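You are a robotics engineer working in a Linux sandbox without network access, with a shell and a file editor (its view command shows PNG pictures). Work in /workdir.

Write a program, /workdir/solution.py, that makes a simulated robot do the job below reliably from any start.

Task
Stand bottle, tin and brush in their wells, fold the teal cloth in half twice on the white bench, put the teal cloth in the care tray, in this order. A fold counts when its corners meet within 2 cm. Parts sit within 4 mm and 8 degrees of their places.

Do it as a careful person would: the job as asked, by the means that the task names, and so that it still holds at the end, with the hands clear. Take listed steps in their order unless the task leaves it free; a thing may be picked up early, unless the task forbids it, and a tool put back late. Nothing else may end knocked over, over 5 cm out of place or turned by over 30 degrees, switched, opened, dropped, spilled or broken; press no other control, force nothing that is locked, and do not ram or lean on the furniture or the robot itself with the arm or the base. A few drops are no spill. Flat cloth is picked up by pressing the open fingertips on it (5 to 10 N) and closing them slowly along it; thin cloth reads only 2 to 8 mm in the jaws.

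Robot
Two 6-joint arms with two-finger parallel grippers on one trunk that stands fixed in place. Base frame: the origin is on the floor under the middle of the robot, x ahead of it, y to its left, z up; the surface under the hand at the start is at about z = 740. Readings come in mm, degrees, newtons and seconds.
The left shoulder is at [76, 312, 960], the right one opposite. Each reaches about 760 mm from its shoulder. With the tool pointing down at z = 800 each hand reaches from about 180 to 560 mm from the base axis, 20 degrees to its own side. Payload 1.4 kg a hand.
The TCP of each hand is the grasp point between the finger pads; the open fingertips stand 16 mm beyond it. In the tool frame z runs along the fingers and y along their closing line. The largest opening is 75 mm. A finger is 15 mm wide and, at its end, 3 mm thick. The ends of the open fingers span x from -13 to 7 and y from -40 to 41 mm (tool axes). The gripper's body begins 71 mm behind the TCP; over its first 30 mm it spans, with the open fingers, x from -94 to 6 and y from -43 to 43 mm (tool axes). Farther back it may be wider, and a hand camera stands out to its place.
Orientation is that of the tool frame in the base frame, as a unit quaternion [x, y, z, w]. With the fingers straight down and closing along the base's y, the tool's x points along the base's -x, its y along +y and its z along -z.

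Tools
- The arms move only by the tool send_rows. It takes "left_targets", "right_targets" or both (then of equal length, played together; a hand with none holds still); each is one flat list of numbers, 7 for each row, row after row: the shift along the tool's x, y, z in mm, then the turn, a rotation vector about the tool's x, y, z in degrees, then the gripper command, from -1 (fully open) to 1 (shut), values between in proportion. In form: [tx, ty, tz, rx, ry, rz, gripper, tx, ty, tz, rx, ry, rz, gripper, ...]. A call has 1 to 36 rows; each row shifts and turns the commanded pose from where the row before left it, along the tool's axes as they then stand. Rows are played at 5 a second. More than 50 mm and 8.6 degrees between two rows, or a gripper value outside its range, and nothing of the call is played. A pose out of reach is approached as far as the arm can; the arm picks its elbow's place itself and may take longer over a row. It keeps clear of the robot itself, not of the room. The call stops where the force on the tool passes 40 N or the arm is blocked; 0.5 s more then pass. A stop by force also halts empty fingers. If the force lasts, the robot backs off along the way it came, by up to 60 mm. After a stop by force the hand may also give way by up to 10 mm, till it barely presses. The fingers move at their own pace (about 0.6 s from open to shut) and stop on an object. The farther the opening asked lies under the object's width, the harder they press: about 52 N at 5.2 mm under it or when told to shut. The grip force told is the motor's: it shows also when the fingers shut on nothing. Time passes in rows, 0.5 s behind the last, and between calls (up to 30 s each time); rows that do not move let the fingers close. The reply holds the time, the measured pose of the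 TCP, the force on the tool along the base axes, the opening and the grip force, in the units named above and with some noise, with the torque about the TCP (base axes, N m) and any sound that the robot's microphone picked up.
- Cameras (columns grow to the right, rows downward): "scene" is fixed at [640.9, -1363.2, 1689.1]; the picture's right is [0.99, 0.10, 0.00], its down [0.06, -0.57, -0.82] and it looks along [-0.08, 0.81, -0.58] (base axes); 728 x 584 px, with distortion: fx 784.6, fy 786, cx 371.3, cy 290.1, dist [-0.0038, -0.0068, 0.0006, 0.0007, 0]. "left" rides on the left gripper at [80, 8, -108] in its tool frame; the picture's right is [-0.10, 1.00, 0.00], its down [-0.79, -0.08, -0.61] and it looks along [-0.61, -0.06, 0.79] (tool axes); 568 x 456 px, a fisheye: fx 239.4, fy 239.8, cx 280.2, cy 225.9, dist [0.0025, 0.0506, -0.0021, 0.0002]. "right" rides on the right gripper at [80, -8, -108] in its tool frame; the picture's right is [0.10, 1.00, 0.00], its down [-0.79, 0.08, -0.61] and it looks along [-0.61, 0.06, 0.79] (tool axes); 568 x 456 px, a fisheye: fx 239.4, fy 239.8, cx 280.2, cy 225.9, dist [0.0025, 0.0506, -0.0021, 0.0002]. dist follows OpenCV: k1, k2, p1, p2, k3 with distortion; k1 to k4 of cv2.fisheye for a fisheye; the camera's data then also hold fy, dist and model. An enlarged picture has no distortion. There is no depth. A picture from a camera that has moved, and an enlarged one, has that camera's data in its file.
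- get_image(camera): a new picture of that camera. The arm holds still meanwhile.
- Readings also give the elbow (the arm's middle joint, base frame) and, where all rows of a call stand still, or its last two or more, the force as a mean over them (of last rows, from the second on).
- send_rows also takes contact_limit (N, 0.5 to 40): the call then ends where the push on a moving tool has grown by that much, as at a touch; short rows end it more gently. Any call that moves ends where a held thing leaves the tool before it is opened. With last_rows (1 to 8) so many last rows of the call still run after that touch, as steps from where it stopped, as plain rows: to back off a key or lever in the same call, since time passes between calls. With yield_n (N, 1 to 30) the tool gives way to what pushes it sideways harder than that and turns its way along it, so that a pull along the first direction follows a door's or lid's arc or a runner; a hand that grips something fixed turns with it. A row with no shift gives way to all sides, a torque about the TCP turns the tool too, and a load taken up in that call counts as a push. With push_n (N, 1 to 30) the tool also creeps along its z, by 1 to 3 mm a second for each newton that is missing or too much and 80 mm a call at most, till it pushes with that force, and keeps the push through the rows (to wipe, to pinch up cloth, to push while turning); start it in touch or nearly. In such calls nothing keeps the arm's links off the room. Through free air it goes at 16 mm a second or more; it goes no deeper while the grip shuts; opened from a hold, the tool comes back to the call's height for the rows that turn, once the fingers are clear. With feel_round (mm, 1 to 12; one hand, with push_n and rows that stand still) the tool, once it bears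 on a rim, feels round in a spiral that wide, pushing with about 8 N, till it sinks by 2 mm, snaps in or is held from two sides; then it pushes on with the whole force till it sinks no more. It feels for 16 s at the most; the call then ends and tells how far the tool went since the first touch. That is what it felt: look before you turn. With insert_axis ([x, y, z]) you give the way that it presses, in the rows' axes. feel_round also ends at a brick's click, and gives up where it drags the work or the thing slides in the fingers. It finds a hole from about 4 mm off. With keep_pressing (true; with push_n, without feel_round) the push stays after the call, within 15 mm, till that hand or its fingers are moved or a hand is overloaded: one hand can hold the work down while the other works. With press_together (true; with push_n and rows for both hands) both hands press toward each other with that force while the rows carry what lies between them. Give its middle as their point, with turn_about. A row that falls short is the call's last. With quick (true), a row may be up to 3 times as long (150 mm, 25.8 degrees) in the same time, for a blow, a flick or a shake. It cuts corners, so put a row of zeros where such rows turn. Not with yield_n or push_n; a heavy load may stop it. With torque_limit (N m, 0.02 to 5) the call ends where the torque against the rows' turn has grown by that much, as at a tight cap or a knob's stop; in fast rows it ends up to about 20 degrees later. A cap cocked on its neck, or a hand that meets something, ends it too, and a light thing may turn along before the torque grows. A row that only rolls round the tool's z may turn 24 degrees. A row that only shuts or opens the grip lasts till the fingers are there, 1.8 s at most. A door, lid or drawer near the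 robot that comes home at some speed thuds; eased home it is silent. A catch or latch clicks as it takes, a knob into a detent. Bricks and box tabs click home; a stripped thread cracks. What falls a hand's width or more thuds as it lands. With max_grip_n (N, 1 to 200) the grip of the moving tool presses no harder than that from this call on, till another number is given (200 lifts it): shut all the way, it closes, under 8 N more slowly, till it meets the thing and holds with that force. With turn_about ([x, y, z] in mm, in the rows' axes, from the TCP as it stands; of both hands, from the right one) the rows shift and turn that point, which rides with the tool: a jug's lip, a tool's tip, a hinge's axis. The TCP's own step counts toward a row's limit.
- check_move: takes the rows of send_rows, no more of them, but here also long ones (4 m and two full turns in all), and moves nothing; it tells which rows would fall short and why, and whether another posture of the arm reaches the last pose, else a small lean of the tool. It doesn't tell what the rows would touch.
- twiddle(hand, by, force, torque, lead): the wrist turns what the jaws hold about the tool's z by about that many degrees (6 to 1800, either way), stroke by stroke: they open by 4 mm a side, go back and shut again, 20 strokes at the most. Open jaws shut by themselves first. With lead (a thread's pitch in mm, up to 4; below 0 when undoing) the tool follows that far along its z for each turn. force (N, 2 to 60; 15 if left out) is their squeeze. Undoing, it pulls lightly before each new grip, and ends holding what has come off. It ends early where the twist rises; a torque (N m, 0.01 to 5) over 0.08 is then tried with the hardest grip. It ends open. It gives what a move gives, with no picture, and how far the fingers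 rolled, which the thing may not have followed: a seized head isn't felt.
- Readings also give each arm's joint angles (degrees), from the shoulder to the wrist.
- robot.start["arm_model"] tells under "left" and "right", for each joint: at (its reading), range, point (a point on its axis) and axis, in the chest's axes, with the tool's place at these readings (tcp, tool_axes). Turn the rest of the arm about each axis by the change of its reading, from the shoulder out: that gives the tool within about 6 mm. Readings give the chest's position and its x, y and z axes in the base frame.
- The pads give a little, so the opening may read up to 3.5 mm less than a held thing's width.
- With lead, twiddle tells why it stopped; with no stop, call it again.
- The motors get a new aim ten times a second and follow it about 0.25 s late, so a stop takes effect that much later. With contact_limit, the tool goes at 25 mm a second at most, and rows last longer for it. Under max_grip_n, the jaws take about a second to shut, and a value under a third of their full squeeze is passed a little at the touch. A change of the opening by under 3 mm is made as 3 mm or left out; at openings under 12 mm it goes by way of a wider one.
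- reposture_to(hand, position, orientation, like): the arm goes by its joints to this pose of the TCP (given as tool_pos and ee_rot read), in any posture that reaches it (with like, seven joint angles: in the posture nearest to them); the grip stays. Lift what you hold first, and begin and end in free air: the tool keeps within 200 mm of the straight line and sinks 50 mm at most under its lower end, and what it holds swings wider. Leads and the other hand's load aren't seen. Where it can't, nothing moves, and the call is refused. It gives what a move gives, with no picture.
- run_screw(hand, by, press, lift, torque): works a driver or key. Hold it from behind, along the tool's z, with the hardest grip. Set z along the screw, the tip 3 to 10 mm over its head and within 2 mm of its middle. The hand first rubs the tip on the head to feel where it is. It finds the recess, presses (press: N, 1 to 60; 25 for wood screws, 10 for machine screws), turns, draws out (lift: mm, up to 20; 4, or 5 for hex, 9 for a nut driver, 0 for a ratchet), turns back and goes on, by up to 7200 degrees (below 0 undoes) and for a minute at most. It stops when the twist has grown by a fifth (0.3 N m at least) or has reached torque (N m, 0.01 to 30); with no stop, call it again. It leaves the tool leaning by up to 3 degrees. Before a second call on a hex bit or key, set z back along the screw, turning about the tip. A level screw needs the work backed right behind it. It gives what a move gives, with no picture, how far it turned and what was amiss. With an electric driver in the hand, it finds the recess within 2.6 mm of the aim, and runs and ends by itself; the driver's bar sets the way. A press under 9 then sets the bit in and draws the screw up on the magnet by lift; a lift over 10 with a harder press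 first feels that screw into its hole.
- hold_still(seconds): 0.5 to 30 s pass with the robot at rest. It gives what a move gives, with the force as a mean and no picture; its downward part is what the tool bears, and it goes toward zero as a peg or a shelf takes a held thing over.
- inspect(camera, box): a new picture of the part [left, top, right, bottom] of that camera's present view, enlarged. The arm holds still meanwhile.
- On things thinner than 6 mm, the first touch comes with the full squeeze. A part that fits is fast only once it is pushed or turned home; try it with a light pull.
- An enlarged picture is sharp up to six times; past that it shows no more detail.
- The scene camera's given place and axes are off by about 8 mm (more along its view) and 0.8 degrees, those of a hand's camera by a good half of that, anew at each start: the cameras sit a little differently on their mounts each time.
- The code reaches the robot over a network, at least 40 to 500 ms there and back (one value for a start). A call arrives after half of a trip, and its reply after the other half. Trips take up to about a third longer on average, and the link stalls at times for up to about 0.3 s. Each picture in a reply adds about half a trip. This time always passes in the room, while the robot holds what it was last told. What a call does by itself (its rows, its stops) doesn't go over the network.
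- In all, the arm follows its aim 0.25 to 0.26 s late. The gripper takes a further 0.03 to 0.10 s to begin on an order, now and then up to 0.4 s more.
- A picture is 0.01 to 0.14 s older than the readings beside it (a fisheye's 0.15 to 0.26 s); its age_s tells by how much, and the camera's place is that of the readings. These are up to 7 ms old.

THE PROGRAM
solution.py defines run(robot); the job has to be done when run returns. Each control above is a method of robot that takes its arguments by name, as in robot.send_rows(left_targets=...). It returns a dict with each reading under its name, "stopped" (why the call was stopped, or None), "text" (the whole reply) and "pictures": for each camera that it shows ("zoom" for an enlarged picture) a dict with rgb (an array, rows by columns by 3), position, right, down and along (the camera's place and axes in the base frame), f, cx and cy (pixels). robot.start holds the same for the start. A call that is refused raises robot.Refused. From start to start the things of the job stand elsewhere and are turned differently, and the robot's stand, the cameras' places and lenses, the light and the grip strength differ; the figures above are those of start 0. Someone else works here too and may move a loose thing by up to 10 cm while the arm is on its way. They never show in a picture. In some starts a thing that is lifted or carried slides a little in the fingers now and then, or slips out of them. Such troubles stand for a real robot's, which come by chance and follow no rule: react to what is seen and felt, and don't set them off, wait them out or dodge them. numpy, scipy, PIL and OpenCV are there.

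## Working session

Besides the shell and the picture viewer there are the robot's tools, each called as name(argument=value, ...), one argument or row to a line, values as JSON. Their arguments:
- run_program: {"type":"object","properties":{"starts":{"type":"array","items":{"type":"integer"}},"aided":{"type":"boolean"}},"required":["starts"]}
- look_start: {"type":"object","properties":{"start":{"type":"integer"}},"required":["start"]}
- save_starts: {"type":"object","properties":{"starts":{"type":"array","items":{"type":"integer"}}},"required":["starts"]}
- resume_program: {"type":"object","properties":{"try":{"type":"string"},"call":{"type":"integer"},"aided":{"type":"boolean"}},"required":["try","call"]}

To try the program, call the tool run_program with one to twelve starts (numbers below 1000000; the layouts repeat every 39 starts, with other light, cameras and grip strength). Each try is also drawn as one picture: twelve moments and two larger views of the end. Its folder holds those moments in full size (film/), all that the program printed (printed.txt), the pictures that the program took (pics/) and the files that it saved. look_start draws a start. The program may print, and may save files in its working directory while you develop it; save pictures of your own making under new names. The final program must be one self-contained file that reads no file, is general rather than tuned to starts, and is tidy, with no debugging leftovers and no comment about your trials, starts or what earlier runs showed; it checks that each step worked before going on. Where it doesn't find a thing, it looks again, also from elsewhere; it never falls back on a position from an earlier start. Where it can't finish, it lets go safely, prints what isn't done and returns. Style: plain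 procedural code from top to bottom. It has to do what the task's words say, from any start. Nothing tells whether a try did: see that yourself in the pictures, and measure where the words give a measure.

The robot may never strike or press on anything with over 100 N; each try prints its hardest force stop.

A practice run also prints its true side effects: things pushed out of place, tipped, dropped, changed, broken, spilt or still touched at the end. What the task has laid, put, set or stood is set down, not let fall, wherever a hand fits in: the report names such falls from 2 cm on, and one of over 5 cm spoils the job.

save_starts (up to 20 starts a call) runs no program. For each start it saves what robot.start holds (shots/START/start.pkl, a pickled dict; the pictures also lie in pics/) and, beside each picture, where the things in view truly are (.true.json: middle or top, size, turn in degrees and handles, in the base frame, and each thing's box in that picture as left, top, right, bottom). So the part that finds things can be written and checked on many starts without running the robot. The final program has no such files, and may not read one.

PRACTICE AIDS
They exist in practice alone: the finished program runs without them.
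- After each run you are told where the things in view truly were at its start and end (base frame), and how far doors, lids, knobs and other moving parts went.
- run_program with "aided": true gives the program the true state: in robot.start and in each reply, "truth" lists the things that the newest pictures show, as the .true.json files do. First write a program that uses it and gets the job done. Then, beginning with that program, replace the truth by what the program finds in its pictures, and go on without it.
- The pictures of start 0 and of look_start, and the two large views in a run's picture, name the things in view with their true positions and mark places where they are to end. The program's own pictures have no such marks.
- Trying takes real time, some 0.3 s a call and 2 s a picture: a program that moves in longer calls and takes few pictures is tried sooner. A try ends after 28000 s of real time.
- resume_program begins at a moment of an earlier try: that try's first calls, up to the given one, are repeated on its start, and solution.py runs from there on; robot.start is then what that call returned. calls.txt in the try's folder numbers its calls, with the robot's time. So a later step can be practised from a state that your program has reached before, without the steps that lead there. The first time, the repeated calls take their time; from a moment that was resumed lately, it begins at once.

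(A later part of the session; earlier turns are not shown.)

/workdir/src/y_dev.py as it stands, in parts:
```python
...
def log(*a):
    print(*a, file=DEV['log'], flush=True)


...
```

resume_program(
  try="020_start20",
  call=241,
  aided=true,
)

```text
start 20: the program ran to its end; ended at 392 s after 108 calls; force stops 1, the hardest at 40 N; side effects: none; picture: runs/023_start20/film.png
truly, at the start (base frame, mm): polish bottle middle [772.0, 242.0, 797.0], turned 103.0 degrees; wax tin middle [569.0, 413.0, 756.0], turned 44.0 degrees; upholstery brush middle [495.0, 292.0, 758.0], turned 69.0 degrees; teal cloth middle [529.0, 42.0, 741.0], its own corners [[342.0, 208.0, 741.0], [366.0, -135.0, 741.0], [707.0, -117.0, 741.0], [683.0, 225.0, 741.0]], 100% lying open; white bench top [645.0, 35.0, 740.0], turned -90.0 degrees; care tray top [461.0, -275.0, 744.0], turned -90.0 degrees; care tray middle [495.0, -275.0, 752.0], turned -90.0 degrees
truly, at the end (base frame, mm): polish bottle middle [604.0, -194.0, 801.0], turned 42.0 degrees; wax tin middle [604.0, -253.0, 760.0], turned 20.0 degrees; upholstery brush middle [603.0, -333.0, 762.0], turned 90.0 degrees; teal cloth middle [452.0, -272.0, 750.0], its own corners [[522.0, -184.0, 746.0], [510.0, -168.0, 753.0], [554.0, -221.0, 745.0], [514.0, -183.0, 745.0]], 30% lying open; white bench top [645.0, 35.0, 740.0], turned -90.0 degrees; care tray top [461.0, -275.0, 744.0], turned -90.0 degrees; care tray middle [495.0, -275.0, 752.0], turned -90.0 degrees
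ready True
fold1 True True
fold2 True True
stow True False
```

```bash
cd /workdir && cat > dev/cl.sh <<'E'
#!/bin/bash
# short cloth log of a run folder
grep -vE "^  #[0-9]+ (t[0-9.]+ [lr] n[0-9]+ p.*[0-9}] +$|picture)|FIT|^spot|learn|^pressed" $1/log.txt | sed -n '/^measured/,$p' | sed 's/np.float64//g; s/array//g; s/  */ /g' | cut -c1-${2:-200}
E
chmod +x dev/cl.sh; dev/cl.sh runs/023_start20
```

```text
measured 0 [[363, 216], [371, -122], [712, -107], [693, 226]] [338.7 341.7 334.3 329.6]
 TRUE [[356, 220, 741], [373, -123, 741], [714, -113, 741], [698, 229, 741]] top 742.0 open 1.0 d03 342 d12 340 d01 344 d23 343 d02 489 d13 479
work 299.4508355346726 [486.5 95. 740. ] shift [ 0. 41.7 0. ]
measured 0 [[363, 247], [374, -91], [711, -78], [694, 256]] [338.7 337.8 335.4 330.7]
 TRUE [[358, 250, 741], [375, -93, 741], [714, -84, 741], [700, 259, 741]] top 742.0 open 1.0 d03 341 d12 338 d01 344 d23 344 d02 488 d13 479
work 299.4508355346726 [486.5 95. 740. ] shift [ 0. 11.4 0. ]
ready True
corner left [-15.1 4.3 0. ]
corner right [-4.9 -2. 0. ]
PINCH [2.0, 2.0] [(37.9), (35.2)]
dragged {'left': ([493.3, 259.9, 741.5]), 'right': ([494.1, -84.7, 741.5])}
 TRUE [[250, 264, 860], [244, -69, 867], [495, -87, 741], [502, 257, 741]] top 875.0 open 0.83 d03 279 d12 282 d01 333 d23 344 d02 445 d13 434
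far corner left [-4.3 -0.5 0. ]
far corner right [ 0.3 -1.9 0. ]
near the end {'left': ([489. , 259.4, 741.5]), 'right': ([494.5, -86.6, 741.5])}
 TRUE [[434, 255, 796], [431, -77, 801], [498, -87, 741], [497, 257, 741]] top 811.0 open 0.52 d03 83 d12 91 d01 332 d23 344 d02 352 d13 346
release [([454.1, 247.4, 753.8]), ([455.2, -77.1, 751.1])] [2.0, 2.0]
measured 0 [[324, 247], [328, -90], [496, -83], [490, 258]] [338. 169. 341.5 166. ]
 TRUE [[500, 253, 750], [493, -82, 745], [498, -87, 741], [496, 257, 741]] top 760.0 open 0.52 d03 11 d12 9 d01 335 d23 344 d02 340 d13 339
fold1 True True
edge [ 0.1 -2.2 0. ]
PINCH [4.4] [(27.6)]
dragged2 [501. 255.4 741.5] (([410.4, 246.3, 741.5]), ([ 0.1, -1. , -0. ])) [491. 225. 740.]
 TRUE [[499, 245, 750], [477, 16, 811], [477, 19, 782], [493, 248, 741]] top 832.0 open 0.37 d03 11 d12 29 d01 238 d23 233 d02 229 d13 243
measured 1 [[322, 268], [327, 92], [497, 100], [489, 271]] [175.2 169.6 171.4 167.2]
 TRUE [[501, 248, 742], [497, 266, 742], [500, 259, 751], [494, 250, 741]] top 773.0 open 0.27 d03 7 d12 12 d01 19 d23 14 d02 14 d13 16
fold2 True True
edge [-0. 0.5 0. ]
PINCH [2.4] [(45.3)]
 #93 t372.9 r n4 p[430.9 129.9 746.9] d[ -8.3 -10.3 -42. ] dR[-2.2 2.7 -0.4] F[-8.8 -9.6 2. ] w2.4 g11.5 stopped in row 4 (right hand): the force on the tool passed its limit at 40 N (the readings are
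 TEXT ['stops so far: 1, the hardest at 40 N']
 TEXT ['stops so far: 1, the hardest at 40 N']
 TEXT ['stops so far: 1, the hardest at 40 N']
 TEXT ['stops so far: 1, the hardest at 40 N']
 TEXT ['stops so far: 1, the hardest at 40 N']
 TEXT ['stops so far: 1, the hardest at 40 N']
 TEXT ['stops so far: 1, the hardest at 40 N']
measured 4 [[357, -154], [358, -344], [556, -343], [555, -153]] [189.7 197.9 189.7 197.9]
 TRUE [[527, -176, 746], [516, -160, 753], [558, -214, 745], [519, -175, 745]] top 775.0 open 0.3 d03 8 d12 69 d01 21 d23 55 d02 49 d13 17
 TEXT ['stops so far: 1, the hardest at 40 N']
measured 4 [[357, -155], [358, -344], [556, -343], [555, -153]] [189.8 197.8 189.8 197.8]
 TRUE [[527, -176, 746], [516, -160, 753], [558, -214, 745], [519, -175, 745]] top 775.0 open 0.3 d03 8 d12 69 d01 21 d23 55 d02 49 d13 17
 TEXT ['stops so far: 1, the hardest at 40 N']
measured 3 [[357, -155], [358, -344], [540, -343], [565, -153]] [189.8 181.9 191.6 208.3]
 TRUE [[527, -176, 746], [516, -160, 753], [558, -214, 745], [519, -175, 745]] top 775.0 open 0.3 d03 8 d12 69 d01 21 d23 55 d02 49 d13 17
stow True False
real time 615.9615652561188
```

View /workdir/runs/023_start20/sheet.png

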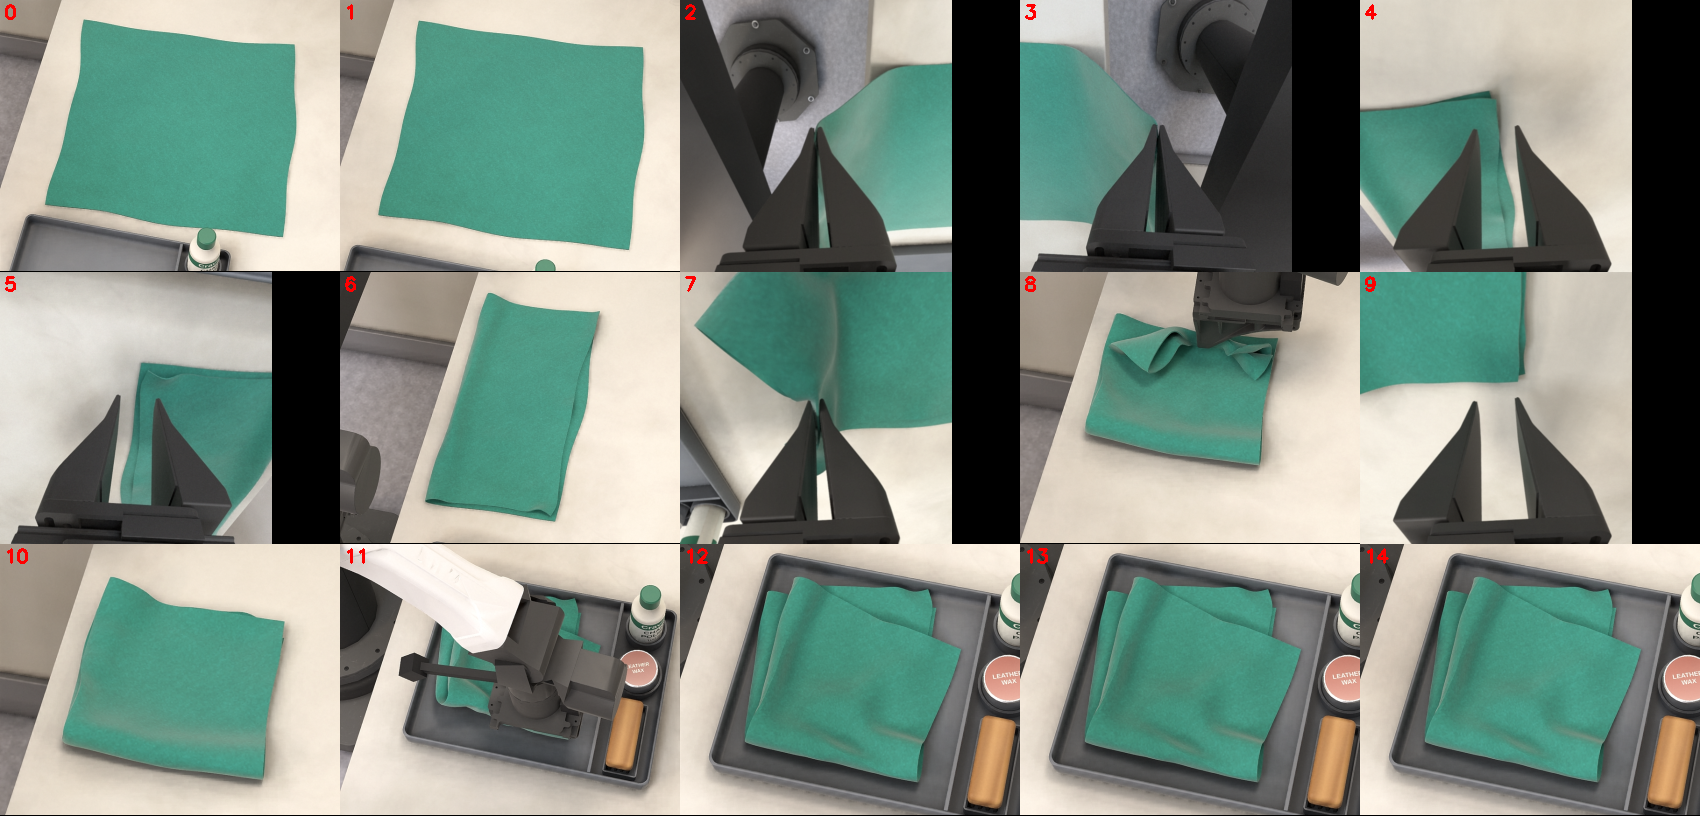

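```bash
cd /workdir && grep -nE "^  #(8[3-9]|9[0-9]|100) |^pressed" runs/023_start20/log.txt | tail -22 | cut -c1-330; grep -E "^  #(8|9|10|11|12) " runs/023_start20/log.txt | cut -c1-200
```

```text
46:pressed [(array([-0.5,  0.8, -2. ]), array([-0.1,  0.3, -0.3])), (array([ 1.2,  0.3, -1.8]), array([0.2, 0.4, 0.4]))]
102:pressed [(array([1.5, 2. , 2.6]), array([0.2, 0. , 0.4]))]
134:  #83 t361.0 r n1 p[415.4 109.3 805.8] d[ 0.3 -0.1  0.3] dR[-0.3  0.2 -0.1] F[ 8.1  8.4 -1.5] w32.6 g0.0  
135:  #84 t362.2 r n3 p[418.3 109.6 762.2] d[3.3 2.9 0.3] dR[-0.2 -0.6 -0.2] F[ 6.5  8.7 -0.7] w32.6 g0.1  
136:  #85 t363.2 r n1 p[413.5 106.5 762.9] d[1.2 2.2 1.1] dR[-0.  -0.3  0.1] F[ 9.3  9.9 -0.1] w32.6 g0.0  
137:  #86 t363.9 r n1 p[414.8 104.9 762. ] d[1.2 0.4 0.9] dR[ 0.2 -0.1  0.2] F[1.8 1.2 0.6] w32.6 g0.1  
138:  #87 t364.7 r n1 p[415.8 106.2 764.2] d[2.  0.1 3.1] dR[ 0.3 -0.1 -0.1] F[-1.6 -1.2  0.8] w32.6 g0.0  
139:  #88 t366.7 r n7 p[423.8 115.4 759.3] d[10.1  9.3 -1.5] dR[ 1.3 -0.9  0. ] F[-4.9 -4.9  9.3] w31.6 g0.3 {'push_n': 15} 
140:pressed [(array([8.6, 8.5, 1.2]), array([-1. , -0.8,  0.2]))]
141:  #89 t369.2 r n7 p[434.9 134.4 758.5] d[11.6  3.5 -0.2] dR[ 1.4 -0.9  0. ] F[-6.1 -9.2 10.7] w2.4 g12.0 {'push_n': 15} 
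142:  #90 t370.0 r n1 p[436.6 136.6 758.3] d[1.7 2.1 0. ] dR[ 0.5 -0.2  0.1] F[-2.8 -4.5 13.1] w2.4 g11.7 {'push_n': 15} 
143:  #91 t370.8 r n1 p[438.5 139.1 759.2] d[2.  2.5 1.1] dR[ 0.5 -0.5  0. ] F[-4.8 -6.4 13.2] w2.4 g11.4 {'push_n': 15} 
144:  #92 t371.5 r n1 p[439.1 140.2 757.9] d[ 0.6  1.1 -1.3] dR[ 0.  -0.1 -0. ] F[-2.5 -5.4 16.6] w2.4 g11.9 {'push_n': 15} 
146:  #93 t372.9 r n4 p[430.9 129.9 746.9] d[ -8.3 -10.3 -42. ] dR[-2.2  2.7 -0.4] F[-8.8 -9.6  2. ] w2.4 g11.5  stopped in row 4 (right hand): the force on the tool passed its limit at 40 N (the readings are from after the stop); the commanded pose is now the measured one
148:  #94 t374.3 r n3 p[443.1 142.7 798.1] d[10.  11.1 22.5] dR[ 2.9 -3.   0.2] F[-3.1 -4.1  1.7] w2.4 g11.8  
150:  #95 t382.2 r n40 p[ 466.9 -314.5  815.4] d[4.2 7.8 4.5] dR[ 1.6 -2.4 -0.1] F[-2.3  0.9  0.7] w2.4 g11.6  
152:  #96 t383.5 r n40 p[ 467.  -327.6  775.9] d[4.3 7.1 4.6] dR[ 1.5 -2.3 -0.1] F[-6.6  1.1  1.6] w2.4 g11.9  
154:  #97 picture scene zoom
155:  #98 t384.6 r n1 p[ 466.6 -327.1  774.8] d[3.9 7.6 3.5] dR[ 1.5 -2.4 -0.1] F[ 0.9 -0.2  0.7] w24.1 g0.0  
157:  #99 t386.2 r n5 p[ 466.5 -322.9  840.9] d[ 0.7  3.7 -4.5] dR[ 1.6 -1.9 -0.1] F[-1.1 -0.2 -1.3] w24.1 g0.1  
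159:  #100 t388.6 r n9 p[ 292.  -407.6  989.7] d[-3.4  1.7 -9.9] dR[ 1.7 -2.3  0.5] F[ 4.8 -3.   1. ] w24.1 g0.1  
  #8 t263.6 l n1 p[533.8 178.6 763. ] d[-0.7  0.9  2.3] dR[-0.7  0.3 -0.2] F[-0.2  0.7  0.6] w50.0 g0.1  
  #9 t264.4 l n1 p[533.5 178.1 759.9] d[-1.2  0.5  0.5] dR[-0.5  0.2  0.1] F[-14.5   5.1   1.5] w50.0 g0.1  
  #10 t265.2 l n1 p[535.7 178.7 760.5] d[ 0.4  0.9 -0.3] dR[-0.5 -0.1  0.2] F[-10.9   3.6   2.3] w50.0 g0.0  
  #11 t267.2 l n7 p[536.5 178.  757.7] d[ 1.2  0.2 -3.1] dR[-0.6 -0.3  0.1] F[ 3.5 -0.8  6.2] w50.0 g0.1 {'push_n': 5} 
  #12 t268.7 l n4 p[540.3 209.  757.8] d[  3.8 -10.3   0.3] dR[-0.9 -0.9 -0.2] F[ 9.6 -5.1  4.7] w49.6 g0.1 {'push_n': 5} 
```

```bash
cd /workdir && sed -n '36,58p;94,112p' runs/023_start20/log.txt | grep "^  #" | cut -c1-150; grep -E "^  #(6[3-9]|7[0-2]) " runs/015_start255/log.txt | cut -c1-150
```

```text
  #23 t281.7 r n1 p[392.8 -82.4 804.1] d[ 2.2 -0.7  1.1] dR[-0.1 -0.1 -0. ] F[0.6 0.3 0.6] w40.1 g0.0  
  #24 t283.2 l n4 p[366.5 246.  763.6] d[1.9 2.8 2.2] dR[ 0.1 -0.1 -0.1] F[3.6 0.1 0.5] w40.1 g0.2  
  #24 t283.2 r n4 p[386.7 -85.7 763.5] d[ 2.4 -1.9  2.1] dR[-0.  -0.2  0.2] F[0.3 0.1 0.9] w40.1 g0.0  
  #25 t284.0 l n1 p[365.5 243.5 761.6] d[2.5 2.7 2. ] dR[ 0.2 -0.2 -0.3] F[-0.9  0.5  2.6] w40.1 g0.0  
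  #25 t284.0 r n1 p[385.2 -84.  761.8] d[ 2.9 -1.7  2.1] dR[-0.  -0.4  0.4] F[0.4 0.3 0.8] w40.1 g0.2  
  #26 t284.8 l n1 p[364.2 244.1 760.9] d[1.9 3.5 1.4] dR[ 0.4 -0.2 -0.5] F[ 1.8 -0.6 -0.4] w40.1 g0.0  
  #26 t284.8 r n1 p[384.1 -84.1 761.5] d[ 2.6 -1.9  2.1] dR[-0.  -0.4  0.1] F[-0.8 -0.6 -0.6] w40.1 g0.1  
  #27 t285.5 l n1 p[363.1 243.4 761.1] d[0.4 3.5 1.1] dR[ 0.5 -0.2 -0.4] F[-0.7  1.   0. ] w40.1 g0.1  
  #28 t287.5 l n7 p[364.2 244.  755.5] d[ 1.5  4.1 -4.5] dR[ 0.6 -0.3 -0.1] F[-3.3  0.5  9.7] w39.8 g0.0 {'push_n': 9} 
  #28 t287.5 r n7 p[385.8 -83.5 755.6] d[ 4.2 -1.3 -3.8] dR[-0.3 -0.6 -0.1] F[-0.7 -1.1  8.3] w39.8 g0.0 {'push_n': 9} 
  #29 t289.9 l n9 p[386.2 244.7 755.7] d[ 2.  -0.1  0.5] dR[ 0.8 -0.8  0. ] F[-4.8 -0.4 11.2] w2.0 g56.2 {'push_n': 9} 
  #29 t289.9 r n9 p[403.6 -81.4 756.1] d[-1.7  1.   0.4] dR[-0.7 -0.3  0. ] F[ 0.2  2.2 10.7] w2.0 g56.2 {'push_n': 9} 
  #30 t291.3 l n4 p[385.3 246.6 768.6] d[ -0.9   2.  -17.2] dR[-0.6  0.6 -0. ] F[ 2.1 -1.9 -1.9] w2.0 g55.8  
  #30 t291.3 r n4 p[403.6 -83.  761.7] d[  0.1  -1.7 -24.4] dR[ 0.3  0.5 -0.1] F[-0.4 -0.3 -1.6] w2.0 g56.0  
  #31 t292.3 l n2 p[385.1 246.8 784.9] d[-0.7 -0.9 -1.2] dR[-0.2  0.3 -0.1] F[ 0.  -0.2 -2.9] w2.0 g56.1  
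  #31 t292.3 r n2 p[404.2 -82.7 787. ] d[0.4 1.6 1. ] dR[0.4 0.3 0.1] F[-1.   0.4 -1.5] w2.0 g55.8  
  #32 t295.5 l n13 p[239.7 256.8 876.2] d[ 3.2 -1.7  0.1] dR[-0.7  0.1 -0.2] F[ 3.1  0.7 -2.1] w2.0 g56.3  
  #32 t295.5 r n13 p[239.9 -68.3 879.5] d[3.8 0.5 3.8] dR[1.  0.  0.5] F[ 1.2  1.2 -1.2] w2.0 g55.7  
  #33 picture left zoom
  #34 picture right zoom
  #35 picture scene zoom
  #53 picture left 
  #54 t320.6 l n1 p[420.5 -67.  810.3] d[ 1.1 -1.   5.1] dR[-0.3 -0.2  0.2] F[-1.7  1.8  0.5] w45.9 g0.0  
  #55 t321.8 l n3 p[420.5 -69.5 766.9] d[ 0.8 -0.3  4.8] dR[-0.4 -0.3  0.1] F[-1.3  2.4 -0.5] w45.9 g0.1  
  #56 t322.6 l n1 p[419.8 -68.  762.9] d[0.8 1.  4.9] dR[-0.6 -0.2  0.2] F[-2.5  2.7  1.7] w45.9 g0.1  
  #57 t323.4 l n1 p[419.7 -68.5 762.7] d[0.8 1.5 5.4] dR[-0.8 -0.3  0.3] F[-1.5  1.6  1.5] w45.9 g0.0  
  #58 t324.1 l n1 p[419.8 -68.6 762.6] d[0.9 2.  5.8] dR[-0.9 -0.4  0.4] F[-1.5  1.2  0.3] w45.9 g0.1  
  #59 t326.1 l n7 p[421.3 -67.4 760.7] d[2.4 3.3 3.9] dR[-0.9 -0.2 -0.1] F[-1.   0.5  7.1] w45.9 g0.1 {'push_n': 10} 
  #60 t328.9 l n11 p[424.5 -59.6 760.2] d[  4.4 -15.6  -0.6] dR[-3.1 -0.4 -0.4] F[-1.1 -3.  10.8] w4.4 g56.0 {'push_n': 10} 
  #61 t330.3 l n4 p[426.1 -53.5 762.1] d[  1.6   6.2 -27.9] dR[ 1.5 -0.2  0.3] F[-4.4  2.8  2. ] w4.1 g55.6  
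  #62 t331.3 l n2 p[430.1 -44.9 764.9] d[ -1.7   8.4 -16.8] dR[2.2 1.2 0.2] F[ 9.3 -9.8 -1.5] w4.1 g56.3  
  #63 t332.9 l n5 p[423.2 -28.6 812.6] d[  0.4   8.6 -13.6] dR[2.5 0.3 0.1] F[ 4.  -2.9  0.2] w4.1 g55.8  
  #64 picture left zoom
  #65 t334.6 l n5 p[415.5  41.9 822.4] d[  0.1  10.3 -13.5] dR[2.9 0.8 0.3] F[ 4.3 -5.  -1.4] w4.1 g56.3  
  #66 picture left 
  #63 picture right 
  #64 t93.4 r n1 p[ 421.2 -158.4  804.9] d[0.7 0.2 1.7] dR[0.2 0.  0.4] F[ 2.2  1.3 -0.7] w46.6 g0.0  
  #65 t94.6 r n3 p[ 423.6 -156.8  768.4] d[3.1 0.2 7. ] dR[ 0.5 -0.6  0.3] F[ 4.9  2.3 -1.2] w46.6 g0.0  
  #66 t95.4 r n1 p[ 420.6 -156.1  761.3] d[2.7 1.  6.2] dR[ 0.5 -0.5  0.3] F[-2.1 -1.3  1.2] w46.6 g0.0  
  #67 t96.2 r n1 p[ 420.8 -156.5  761.5] d[3.  1.4 6.2] dR[ 0.6 -0.7  0.4] F[-0.6  0.6  0.9] w46.6 g0.0  
  #68 t98.2 r n7 p[ 421.4 -156.1  755.7] d[3.6 1.8 0.4] dR[ 0.6 -0.6  0.3] F[-2.6 -0.6  7.9] w46.4 g0.1 {'push_n': 10} 
  #69 t100.9 r n11 p[ 422.1 -139.8  755.6] d[ 0.9 -6.3 -0.3] dR[-0.2  0.8 -0.2] F[-6.2 -5.4 10.9] w4.7 g54.3 {'push_n': 10} 
  #70 t102.3 r n4 p[ 420.  -135.2  759. ] d[ -2.2   4.7 -28.5] dR[-0.1 -0.   0.3] F[ 1.6 -0.1 -1. ] w4.6 g55.5  
  #71 t104.1 r n6 p[ 420.6 -107.8  828.4] d[0.9 2.3 2.5] dR[ 1.  -0.3  0.1] F[-3.5 -1.2 -0.4] w4.6 g55.0  
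  #72 picture right 
```

```bash
cd /workdir && grep -hE "push_n" runs/01[0-5]*/log.txt | grep -oE " w[0-9]\.[0-9] g[0-9.]+" | awk '{split($2,a,"g"); b=int(a[2]/10)*10; h[b]++} END{for(k in h) print k,h[k]}' | sort -n | tr '\n' ';'; echo; for f in runs/013_*/log.txt runs/014_*/log.txt; do echo $f $(grep -E "^w3|^PAR" $f) $(grep -E "^pressed" $f | tail -1 | sed 's/array//g') $(grep -E "^fold2 CLOTH|^tray CLOTH" $f | sed 's/.*d03/d03/'); done | cut -c1-260; grep -n "89 \|90 " runs/023_start20/calls.txt | tail -3; grep -lE "push_n" runs/01[0-5]*/log.txt | xargs grep -E " w[0-9]\.[0-9] g[12][0-9]\." | head -8 | cut -c1-200
```

```text
0 194;10 262;20 35;30 16;40 49;50 130;60 3;
runs/013_start117/log.txt pressed [(([ 1.1, -0.2, -2.4]), ([-0.4, 0.2, 0.3])), (([ 0.2, -0.6, -1.4]), ([-0.2, 0.5, -0. ]))]
runs/013_start21/log.txt pressed [(([-0.5, 0.6, -0.4]), ([0.5, 0.7, 0.1])), (([-0.9, -1. , -1.2]), ([-0.8, 0.6, 0.2]))]
runs/013_start23/log.txt pressed [(([ 1.6, -1.1, 1.1]), ([-0.3, -0.4, -0.1])), (([11.4, 2.7, 0.9]), ([-0.2, -0.6, 13.8]))]
runs/013_start39/log.txt pressed [(([ 1.9, -1.3, -2.2]), ([-0.6, 0.3, -0.1])), (([ 1.3, 0.9, -1.7]), ([ 0.4, -0. , 0.1]))]
runs/013_start60/log.txt pressed [(([ 0.9, -0.9, -1.5]), ([-0.2, -0.2, -0.1])), (([8.5, 3.8, 1.6]), ([ 0.2, -0. , 5.7]))]
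runs/013_start62/log.txt pressed [(([ 2.5, -2.6, 0.3]), ([-0.7, -0.3, -3.3])), (([17.8, 4.7, 2.1]), ([ 0.8, -0.3, 14. ]))]
runs/013_start78/log.txt pressed [(([-0.1, 1.1, -1.5]), ([-0.1, -0.2, 0.3])), (([-2.1, -1.7, -0.6]), ([-0.2, 0. , -0. ]))]
runs/013_start99/log.txt pressed [(([ 0.6, -0.5, -0.5]), ([0.2, 0.2, 0.1])), (([0.2, 0.7, 0.2]), ([0. , 0.2, 0.1]))]
runs/014_start0/log.txt w3 9.9 pressed [(([ 0.8, 1.7, -0.5]), ([-0.2, 0.1, 0. ]))] d03 11 d12 9 d01 4 d23 19 d02 13 d13 12 d03 9 d12 18 d01 5 d23 26 d02 22 d13 9
runs/014_start117/log.txt w3 6.2 pressed [(([ 0.8, 3.3, -0.2]), ([-0., -0., -0.]))] d03 10 d12 14 d01 21 d23 12 d02 11 d13 15 d03 7 d12 14 d01 15 d23 7 d02 5 d13 11
runs/014_start156/log.txt w3 6.5 pressed [(([ 1.6, 3.6, -0.3]), ([-0.2, -0.1, 0.1]))] d03 13 d12 33 d01 32 d23 21 d02 10 d13 41 d03 7 d12 35 d01 26 d23 13 d02 13 d13 31
runs/014_start195/log.txt w3 4.0 pressed [(([1.1, 1. , 1.3]), ([-0.1, -0.1, 0.1]))] d03 11 d12 10 d01 15 d23 23 d02 16 d13 16 d03 8 d12 9 d01 16 d23 16 d02 13 d13 16
runs/014_start39/log.txt w3 3.2 pressed [(([ 1. , 1.5, -0.2]), ([-0.1, -0.2, -0.1]))] d03 13 d12 2 d01 335 d23 339 d02 336 d13 338 d03 15 d12 5 d01 320 d23 332 d02 324 d13 328
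runs/014_start78/log.txt w3 8.4 pressed [(([ 1.2, 2.7, -0.6]), ([-0. , 0.2, -0.1]))] d03 13 d12 24 d01 18 d23 26 d02 23 d13 7 d03 12 d12 19 d01 11 d23 23 d02 19 d13 4
190:190 200.6 s send_rows
289:289 312.8 s get_image
290:290 312.9 s inspect
runs/010_start0/log.txt:  #133 t208.8 l n8 p[290.5 138.9 757.7] d[-9.1  2.7  3.2] dR[1.2 2.1 0.2] F[ 3.6 -2.2  0.2] w2.0 g28.1 {'push_n': np.int64(7)} stopped in row 7 (right hand): the held thing lef
runs/010_start10/log.txt:  #46 t70.6 l n8 p[348.  205.2 756.7] d[-0.6  0.6 -1.5] dR[ 0.7  0.1 -0.1] F[-2.8  0.1  9. ] w0.0 g25.1 {'push_n': np.int64(5)} 
runs/010_start10/log.txt:  #47 t72.0 l n4 p[348.  205.4 779.6] d[ -0.    0.3 -12.1] dR[-0.1 -0.2 -0.2] F[-1.  -1.  -1.3] w0.0 g25.1  
runs/010_start10/log.txt:  #50 t73.4 l n2 p[352.3 203.1 766.3] d[ 3.4 -0.8  4.8] dR[-0.5 -0.4  0.2] F[-2.8  0.   2.5] w0.0 g24.9  
runs/010_start10/log.txt:  #60 t99.5 r n8 p[ 334.  -119.1  755.9] d[ 6.4  0.4 -0.7] dR[-0.8 -1.6  0.1] F[-1.4  0.1 11.3] w4.2 g13.6 {'push_n': np.int64(7)} 
runs/010_start21/log.txt:  #118 t178.3 l n4 p[338.8 106.4 775.3] d[ -3.5   0.8 -16.8] dR[-0.4  1.1  0. ] F[ 1.6 -1.9 -0.9] w3.1 g15.0  
runs/010_start21/log.txt:  #121 t179.5 l n2 p[335.1 105.6 765.1] d[ 0.9 -1.1  3.7] dR[-0.3  0.2 -0.1] F[-0.3  0.   1.8] w3.1 g15.1  
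runs/010_start21/log.txt:  #145 t237.4 r n8 p[ 391.1 -183.4  755.8] d[-1.1  0.6 -5.5] dR[ 0.2  0.9 -0.2] F[-1.7 -0.2  9. ] w1.9 g15.1 {'push_n': np.int64(5)} xargs: grep: terminated by signal 13
```

```bash
cd /workdir && for f in runs/01[345]*/log.txt; do echo $f $(grep -B3 -E "^widths" $f | grep push_n | grep -oE " [lr] n[0-9]+| w[0-9.]+ g[0-9.]+" | tr -d '\n' | cut -c1-230); done | sed 's/runs.//; s/.log.txt//' | tail -18; grep -E "^  #(11[2-9]|12[0-1]) " runs/010_start21/log.txt | cut -c1-170
```

```text
013_start78
013_start99
014_start0 l n9 w2.0 g51.6 r n9 w2.0 g52.2 r n1 w6.5 g24.3 r n1 w6.5 g24.9 r n1 w6.5 g24.3 r n7 w39.4 g0.0 r n9 w9.9 g47.7
014_start117 r n1 w1.8 g52.0 l n1 w2.6 g5.7 r n1 w1.8 g52.0 r n7 w45.8 g1.0 r n11 w8.0 g33.0 r n1 w6.2 g20.6 r n1 w6.2 g20.5 r n1 w6.2 g20.5
014_start156 r n1 w1.5 g51.8 l n1 w3.0 g6.1 r n1 w1.5 g51.9 r n1 w3.8 g13.2 r n1 w3.8 g13.1 r n1 w3.8 g13.5 r n1 w6.5 g14.8 r n1 w6.5 g15.3 r n1 w6.5 g14.4
014_start195 r n1 w2.1 g11.8 l n1 w2.6 g6.8 r n1 w2.1 g11.2 r n1 w6.7 g27.8 r n1 w6.7 g29.3 r n1 w6.7 g27.9 r n1 w4.1 g18.2 r n1 w4.0 g18.6 r n1 w4.0 g17.9
014_start39 r n1 w2.8 g5.5 l n1 w2.8 g6.4 r n1 w2.8 g5.7 r n7 w39.6 g0.1 r n9 w2.8 g51.4 r n1 w3.2 g14.4 r n1 w3.2 g15.0 r n1 w3.2 g14.9 r n7 w48.0 g0.2 r n11 w3.2 g51.8 r n7 w50.0 g0.1 r n12 w3.2 g51.7
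014_start78 r n1 w2.8 g14.5 l n1 w2.4 g21.9 r n1 w2.8 g14.2 r n1 w6.4 g24.4 r n1 w6.4 g24.2 r n1 w6.4 g23.5 r n7 w39.6 g0.1 r n9 w8.4 g50.5
015_start138 r n1 w1.9 g13.6 l n1 w2.2 g55.0 r n1 w1.9 g13.5 r n1 w3.8 g10.0 r n1 w3.8 g10.0 r n1 w3.8 g10.1
015_start177 r n1 w1.2 g55.1 l n1 w2.9 g7.0 r n1 w1.2 g55.3 r n7 w45.8 g0.0 r n11 w4.3 g54.8
015_start21 r n1 w2.8 g8.3 l n1 w2.8 g12.6 r n1 w2.8 g8.7 r n7 w45.6 g0.1 r n11 w4.7 g55.0
015_start216 r n1 w2.9 g8.9 l n1 w3.5 g8.8 r n1 w2.9 g8.4 r n1 w3.2 g7.8 r n1 w3.2 g7.8 r n1 w3.2 g6.8
015_start255 r n1 w2.5 g24.1 l n1 w3.4 g10.3 r n1 w2.5 g24.2 r n7 w46.4 g0.1 r n11 w4.7 g54.3
015_start294 r n1 w2.9 g8.4 l n1 w2.9 g11.1 r n1 w2.9 g8.2 r n7 w39.6 g0.0 r n9 w2.5 g55.0
015_start333 r n1 w3.1 g7.3 l n1 w2.7 g13.8 r n1 w3.1 g6.7 r n7 w41.8 g0.1 r n10 w9.2 g55.2
015_start372 r n1 w2.9 g6.8 l n1 w3.2 g7.0 r n1 w2.9 g7.2 r n7 w35.6 g0.0 r n8 w2.2 g55.0
015_start60 r n1 w2.8 g6.8 l n1 w2.8 g5.8 r n1 w2.8 g7.4 r n7 w41.7 g0.0 r n10 w4.5 g54.8
015_start99 r n1 w3.4 g9.3 l n1 w2.9 g7.4 r n1 w3.4 g9.4 r n7 w41.9 g0.2 r n10 w4.6 g54.6
  #112 t158.4 l n1 p[335.5 104.6 814. ] d[ 1.3 -1.6  1.8] dR[-0.6 -0.1 -0. ] F[ 0.7 -0.8  0. ] w49.9 g0.0  
  #112 t158.4 r n1 p[ 382.8 -186.7  814.5] d[1.9 0.5 2.1] dR[ 0.  -0.2  0.2] F[-0.5 -0.1  0.3] w50.5 g0.1  
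  #113 t159.7 l n4 p[335.2 104.4 764.5] d[ 1.  -2.4  3.2] dR[-0.8 -0.1 -0.1] F[-0.3 -0.8  1.7] w49.9 g0.0  
  #113 t159.7 r n4 p[ 382.6 -186.5  770.8] d[2.6 0.9 9.4] dR[ 0.2 -0.4  0.3] F[0.3 0.1 4. ] w50.2 g0.0  
  #114 t160.5 l n1 p[333.8 104.8 761.6] d[ 0.4 -4.1  3. ] dR[-0.9 -0.2 -0.2] F[ 1.6 -1.1  2.1] w49.9 g0.2  
  #114 t160.5 r n1 p[ 383.1 -184.4  767.2] d[ 5.4  4.  14.4] dR[ 1.1 -1.1  0.2] F[0.9 1.  9.9] w50.2 g0.1  
  #115 t161.3 l n1 p[333.8 107.2 761.1] d[ 0.1 -3.4  2.6] dR[-1. -0. -0.] F[ 0.5 -0.8  0.3] w49.9 g0.1  
  #115 t161.3 r n1 p[ 382.9 -184.2  766.4] d[ 7.9  7.  18.9] dR[ 1.6 -1.6  0.1] F[-5.2 -1.1  9.6] w50.2 g0.1  
  #116 t163.0 l n6 p[334.4 106.1 757.4] d[ 0.7 -4.5 -1. ] dR[-1.2 -0.3 -0. ] F[-3.3  1.9  6.6] w49.9 g0.1 {'push_n': np.int64(5)} 
  #116 t163.0 r n6 p[ 383.3 -184.9  766.6] d[ 8.3  6.3 19.1] dR[ 1.6 -1.7 -0. ] F[ 0.5 -0.2  7.3] w50.2 g0.2 {'push_n': np.int64(5)} 
  #117 t176.4 l n8 p[342.4 105.5 757. ] d[ 8.1 -0.7 -0.3] dR[ 0.7 -1.7  0.1] F[ 2.5 -1.4  6.1] w11.5 g38.0 {'push_n': np.int64(5)} 
  #117 t176.4 r n8 p[ 380.3 -187.6  755.7] d[ -3.   -2.8 -11.2] dR[-0.4  1.1  0.1] F[-0.3 -0.7  9. ] w1.6 g55.1 {'push_n': np.int64(5)} 
  #118 t178.3 l n4 p[338.8 106.4 775.3] d[ -3.5   0.8 -16.8] dR[-0.4  1.1  0. ] F[ 1.6 -1.9 -0.9] w3.1 g15.0  
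  #118 t178.3 r n4 p[ 376.6 -188.5  774.8] d[ -3.4  -0.9 -16.2] dR[-0.2  0.5 -0. ] F[ 2.1  0.2 -0.6] w1.6 g55.0  
  #119 picture left zoom
  #120 picture right zoom
  #121 t179.5 l n2 p[335.1 105.6 765.1] d[ 0.9 -1.1  3.7] dR[-0.3  0.2 -0.1] F[-0.3  0.   1.8] w3.1 g15.1  
  #121 t179.5 r n2 p[ 379.  -187.7  764.8] d[-1.  -0.3  3.2] dR[ 0.1  0.2 -0. ] F[-1.4  0.4  0.1] w1.6 g54.5  
```

```bash
cd /workdir && python3 - <<'E'
import pickle,numpy as np
L=pickle.load(open('dev/layouts.pkl','rb'))
for k,v in L.items():
    b=v['white bench_top']['top']
    P=[np.array(v[n]['centre'][:2]).astype(int).tolist() for n in ('polish bottle','wax tin','upholstery brush')]
    if min(p[1] for p in P)>335: print(k,int(b[0]-345),b[1],P)
E
nproc; free -g | head -2
```

```text
3 250 85.0 [[488, 393], [574, 391], [317, 338]]
4 200 85.0 [[372, 377], [294, 387], [508, 349]]
9 250 135.0 [[583, 402], [348, 379], [430, 552]]
22 200 85.0 [[565, 404], [473, 426], [325, 354]]
24 300 135.0 [[373, 366], [374, 463], [501, 413]]
31 200 135.0 [[504, 446], [378, 519], [320, 422]]
32 300 135.0 [[495, 374], [687, 378], [445, 485]]
34 200 85.0 [[292, 376], [446, 465], [643, 392]]
35 150 85.0 [[411, 470], [302, 489], [300, 381]]
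2
               total        used        free      shared  buff/cache   available
Mem:               3           0           3           0           0           3
```

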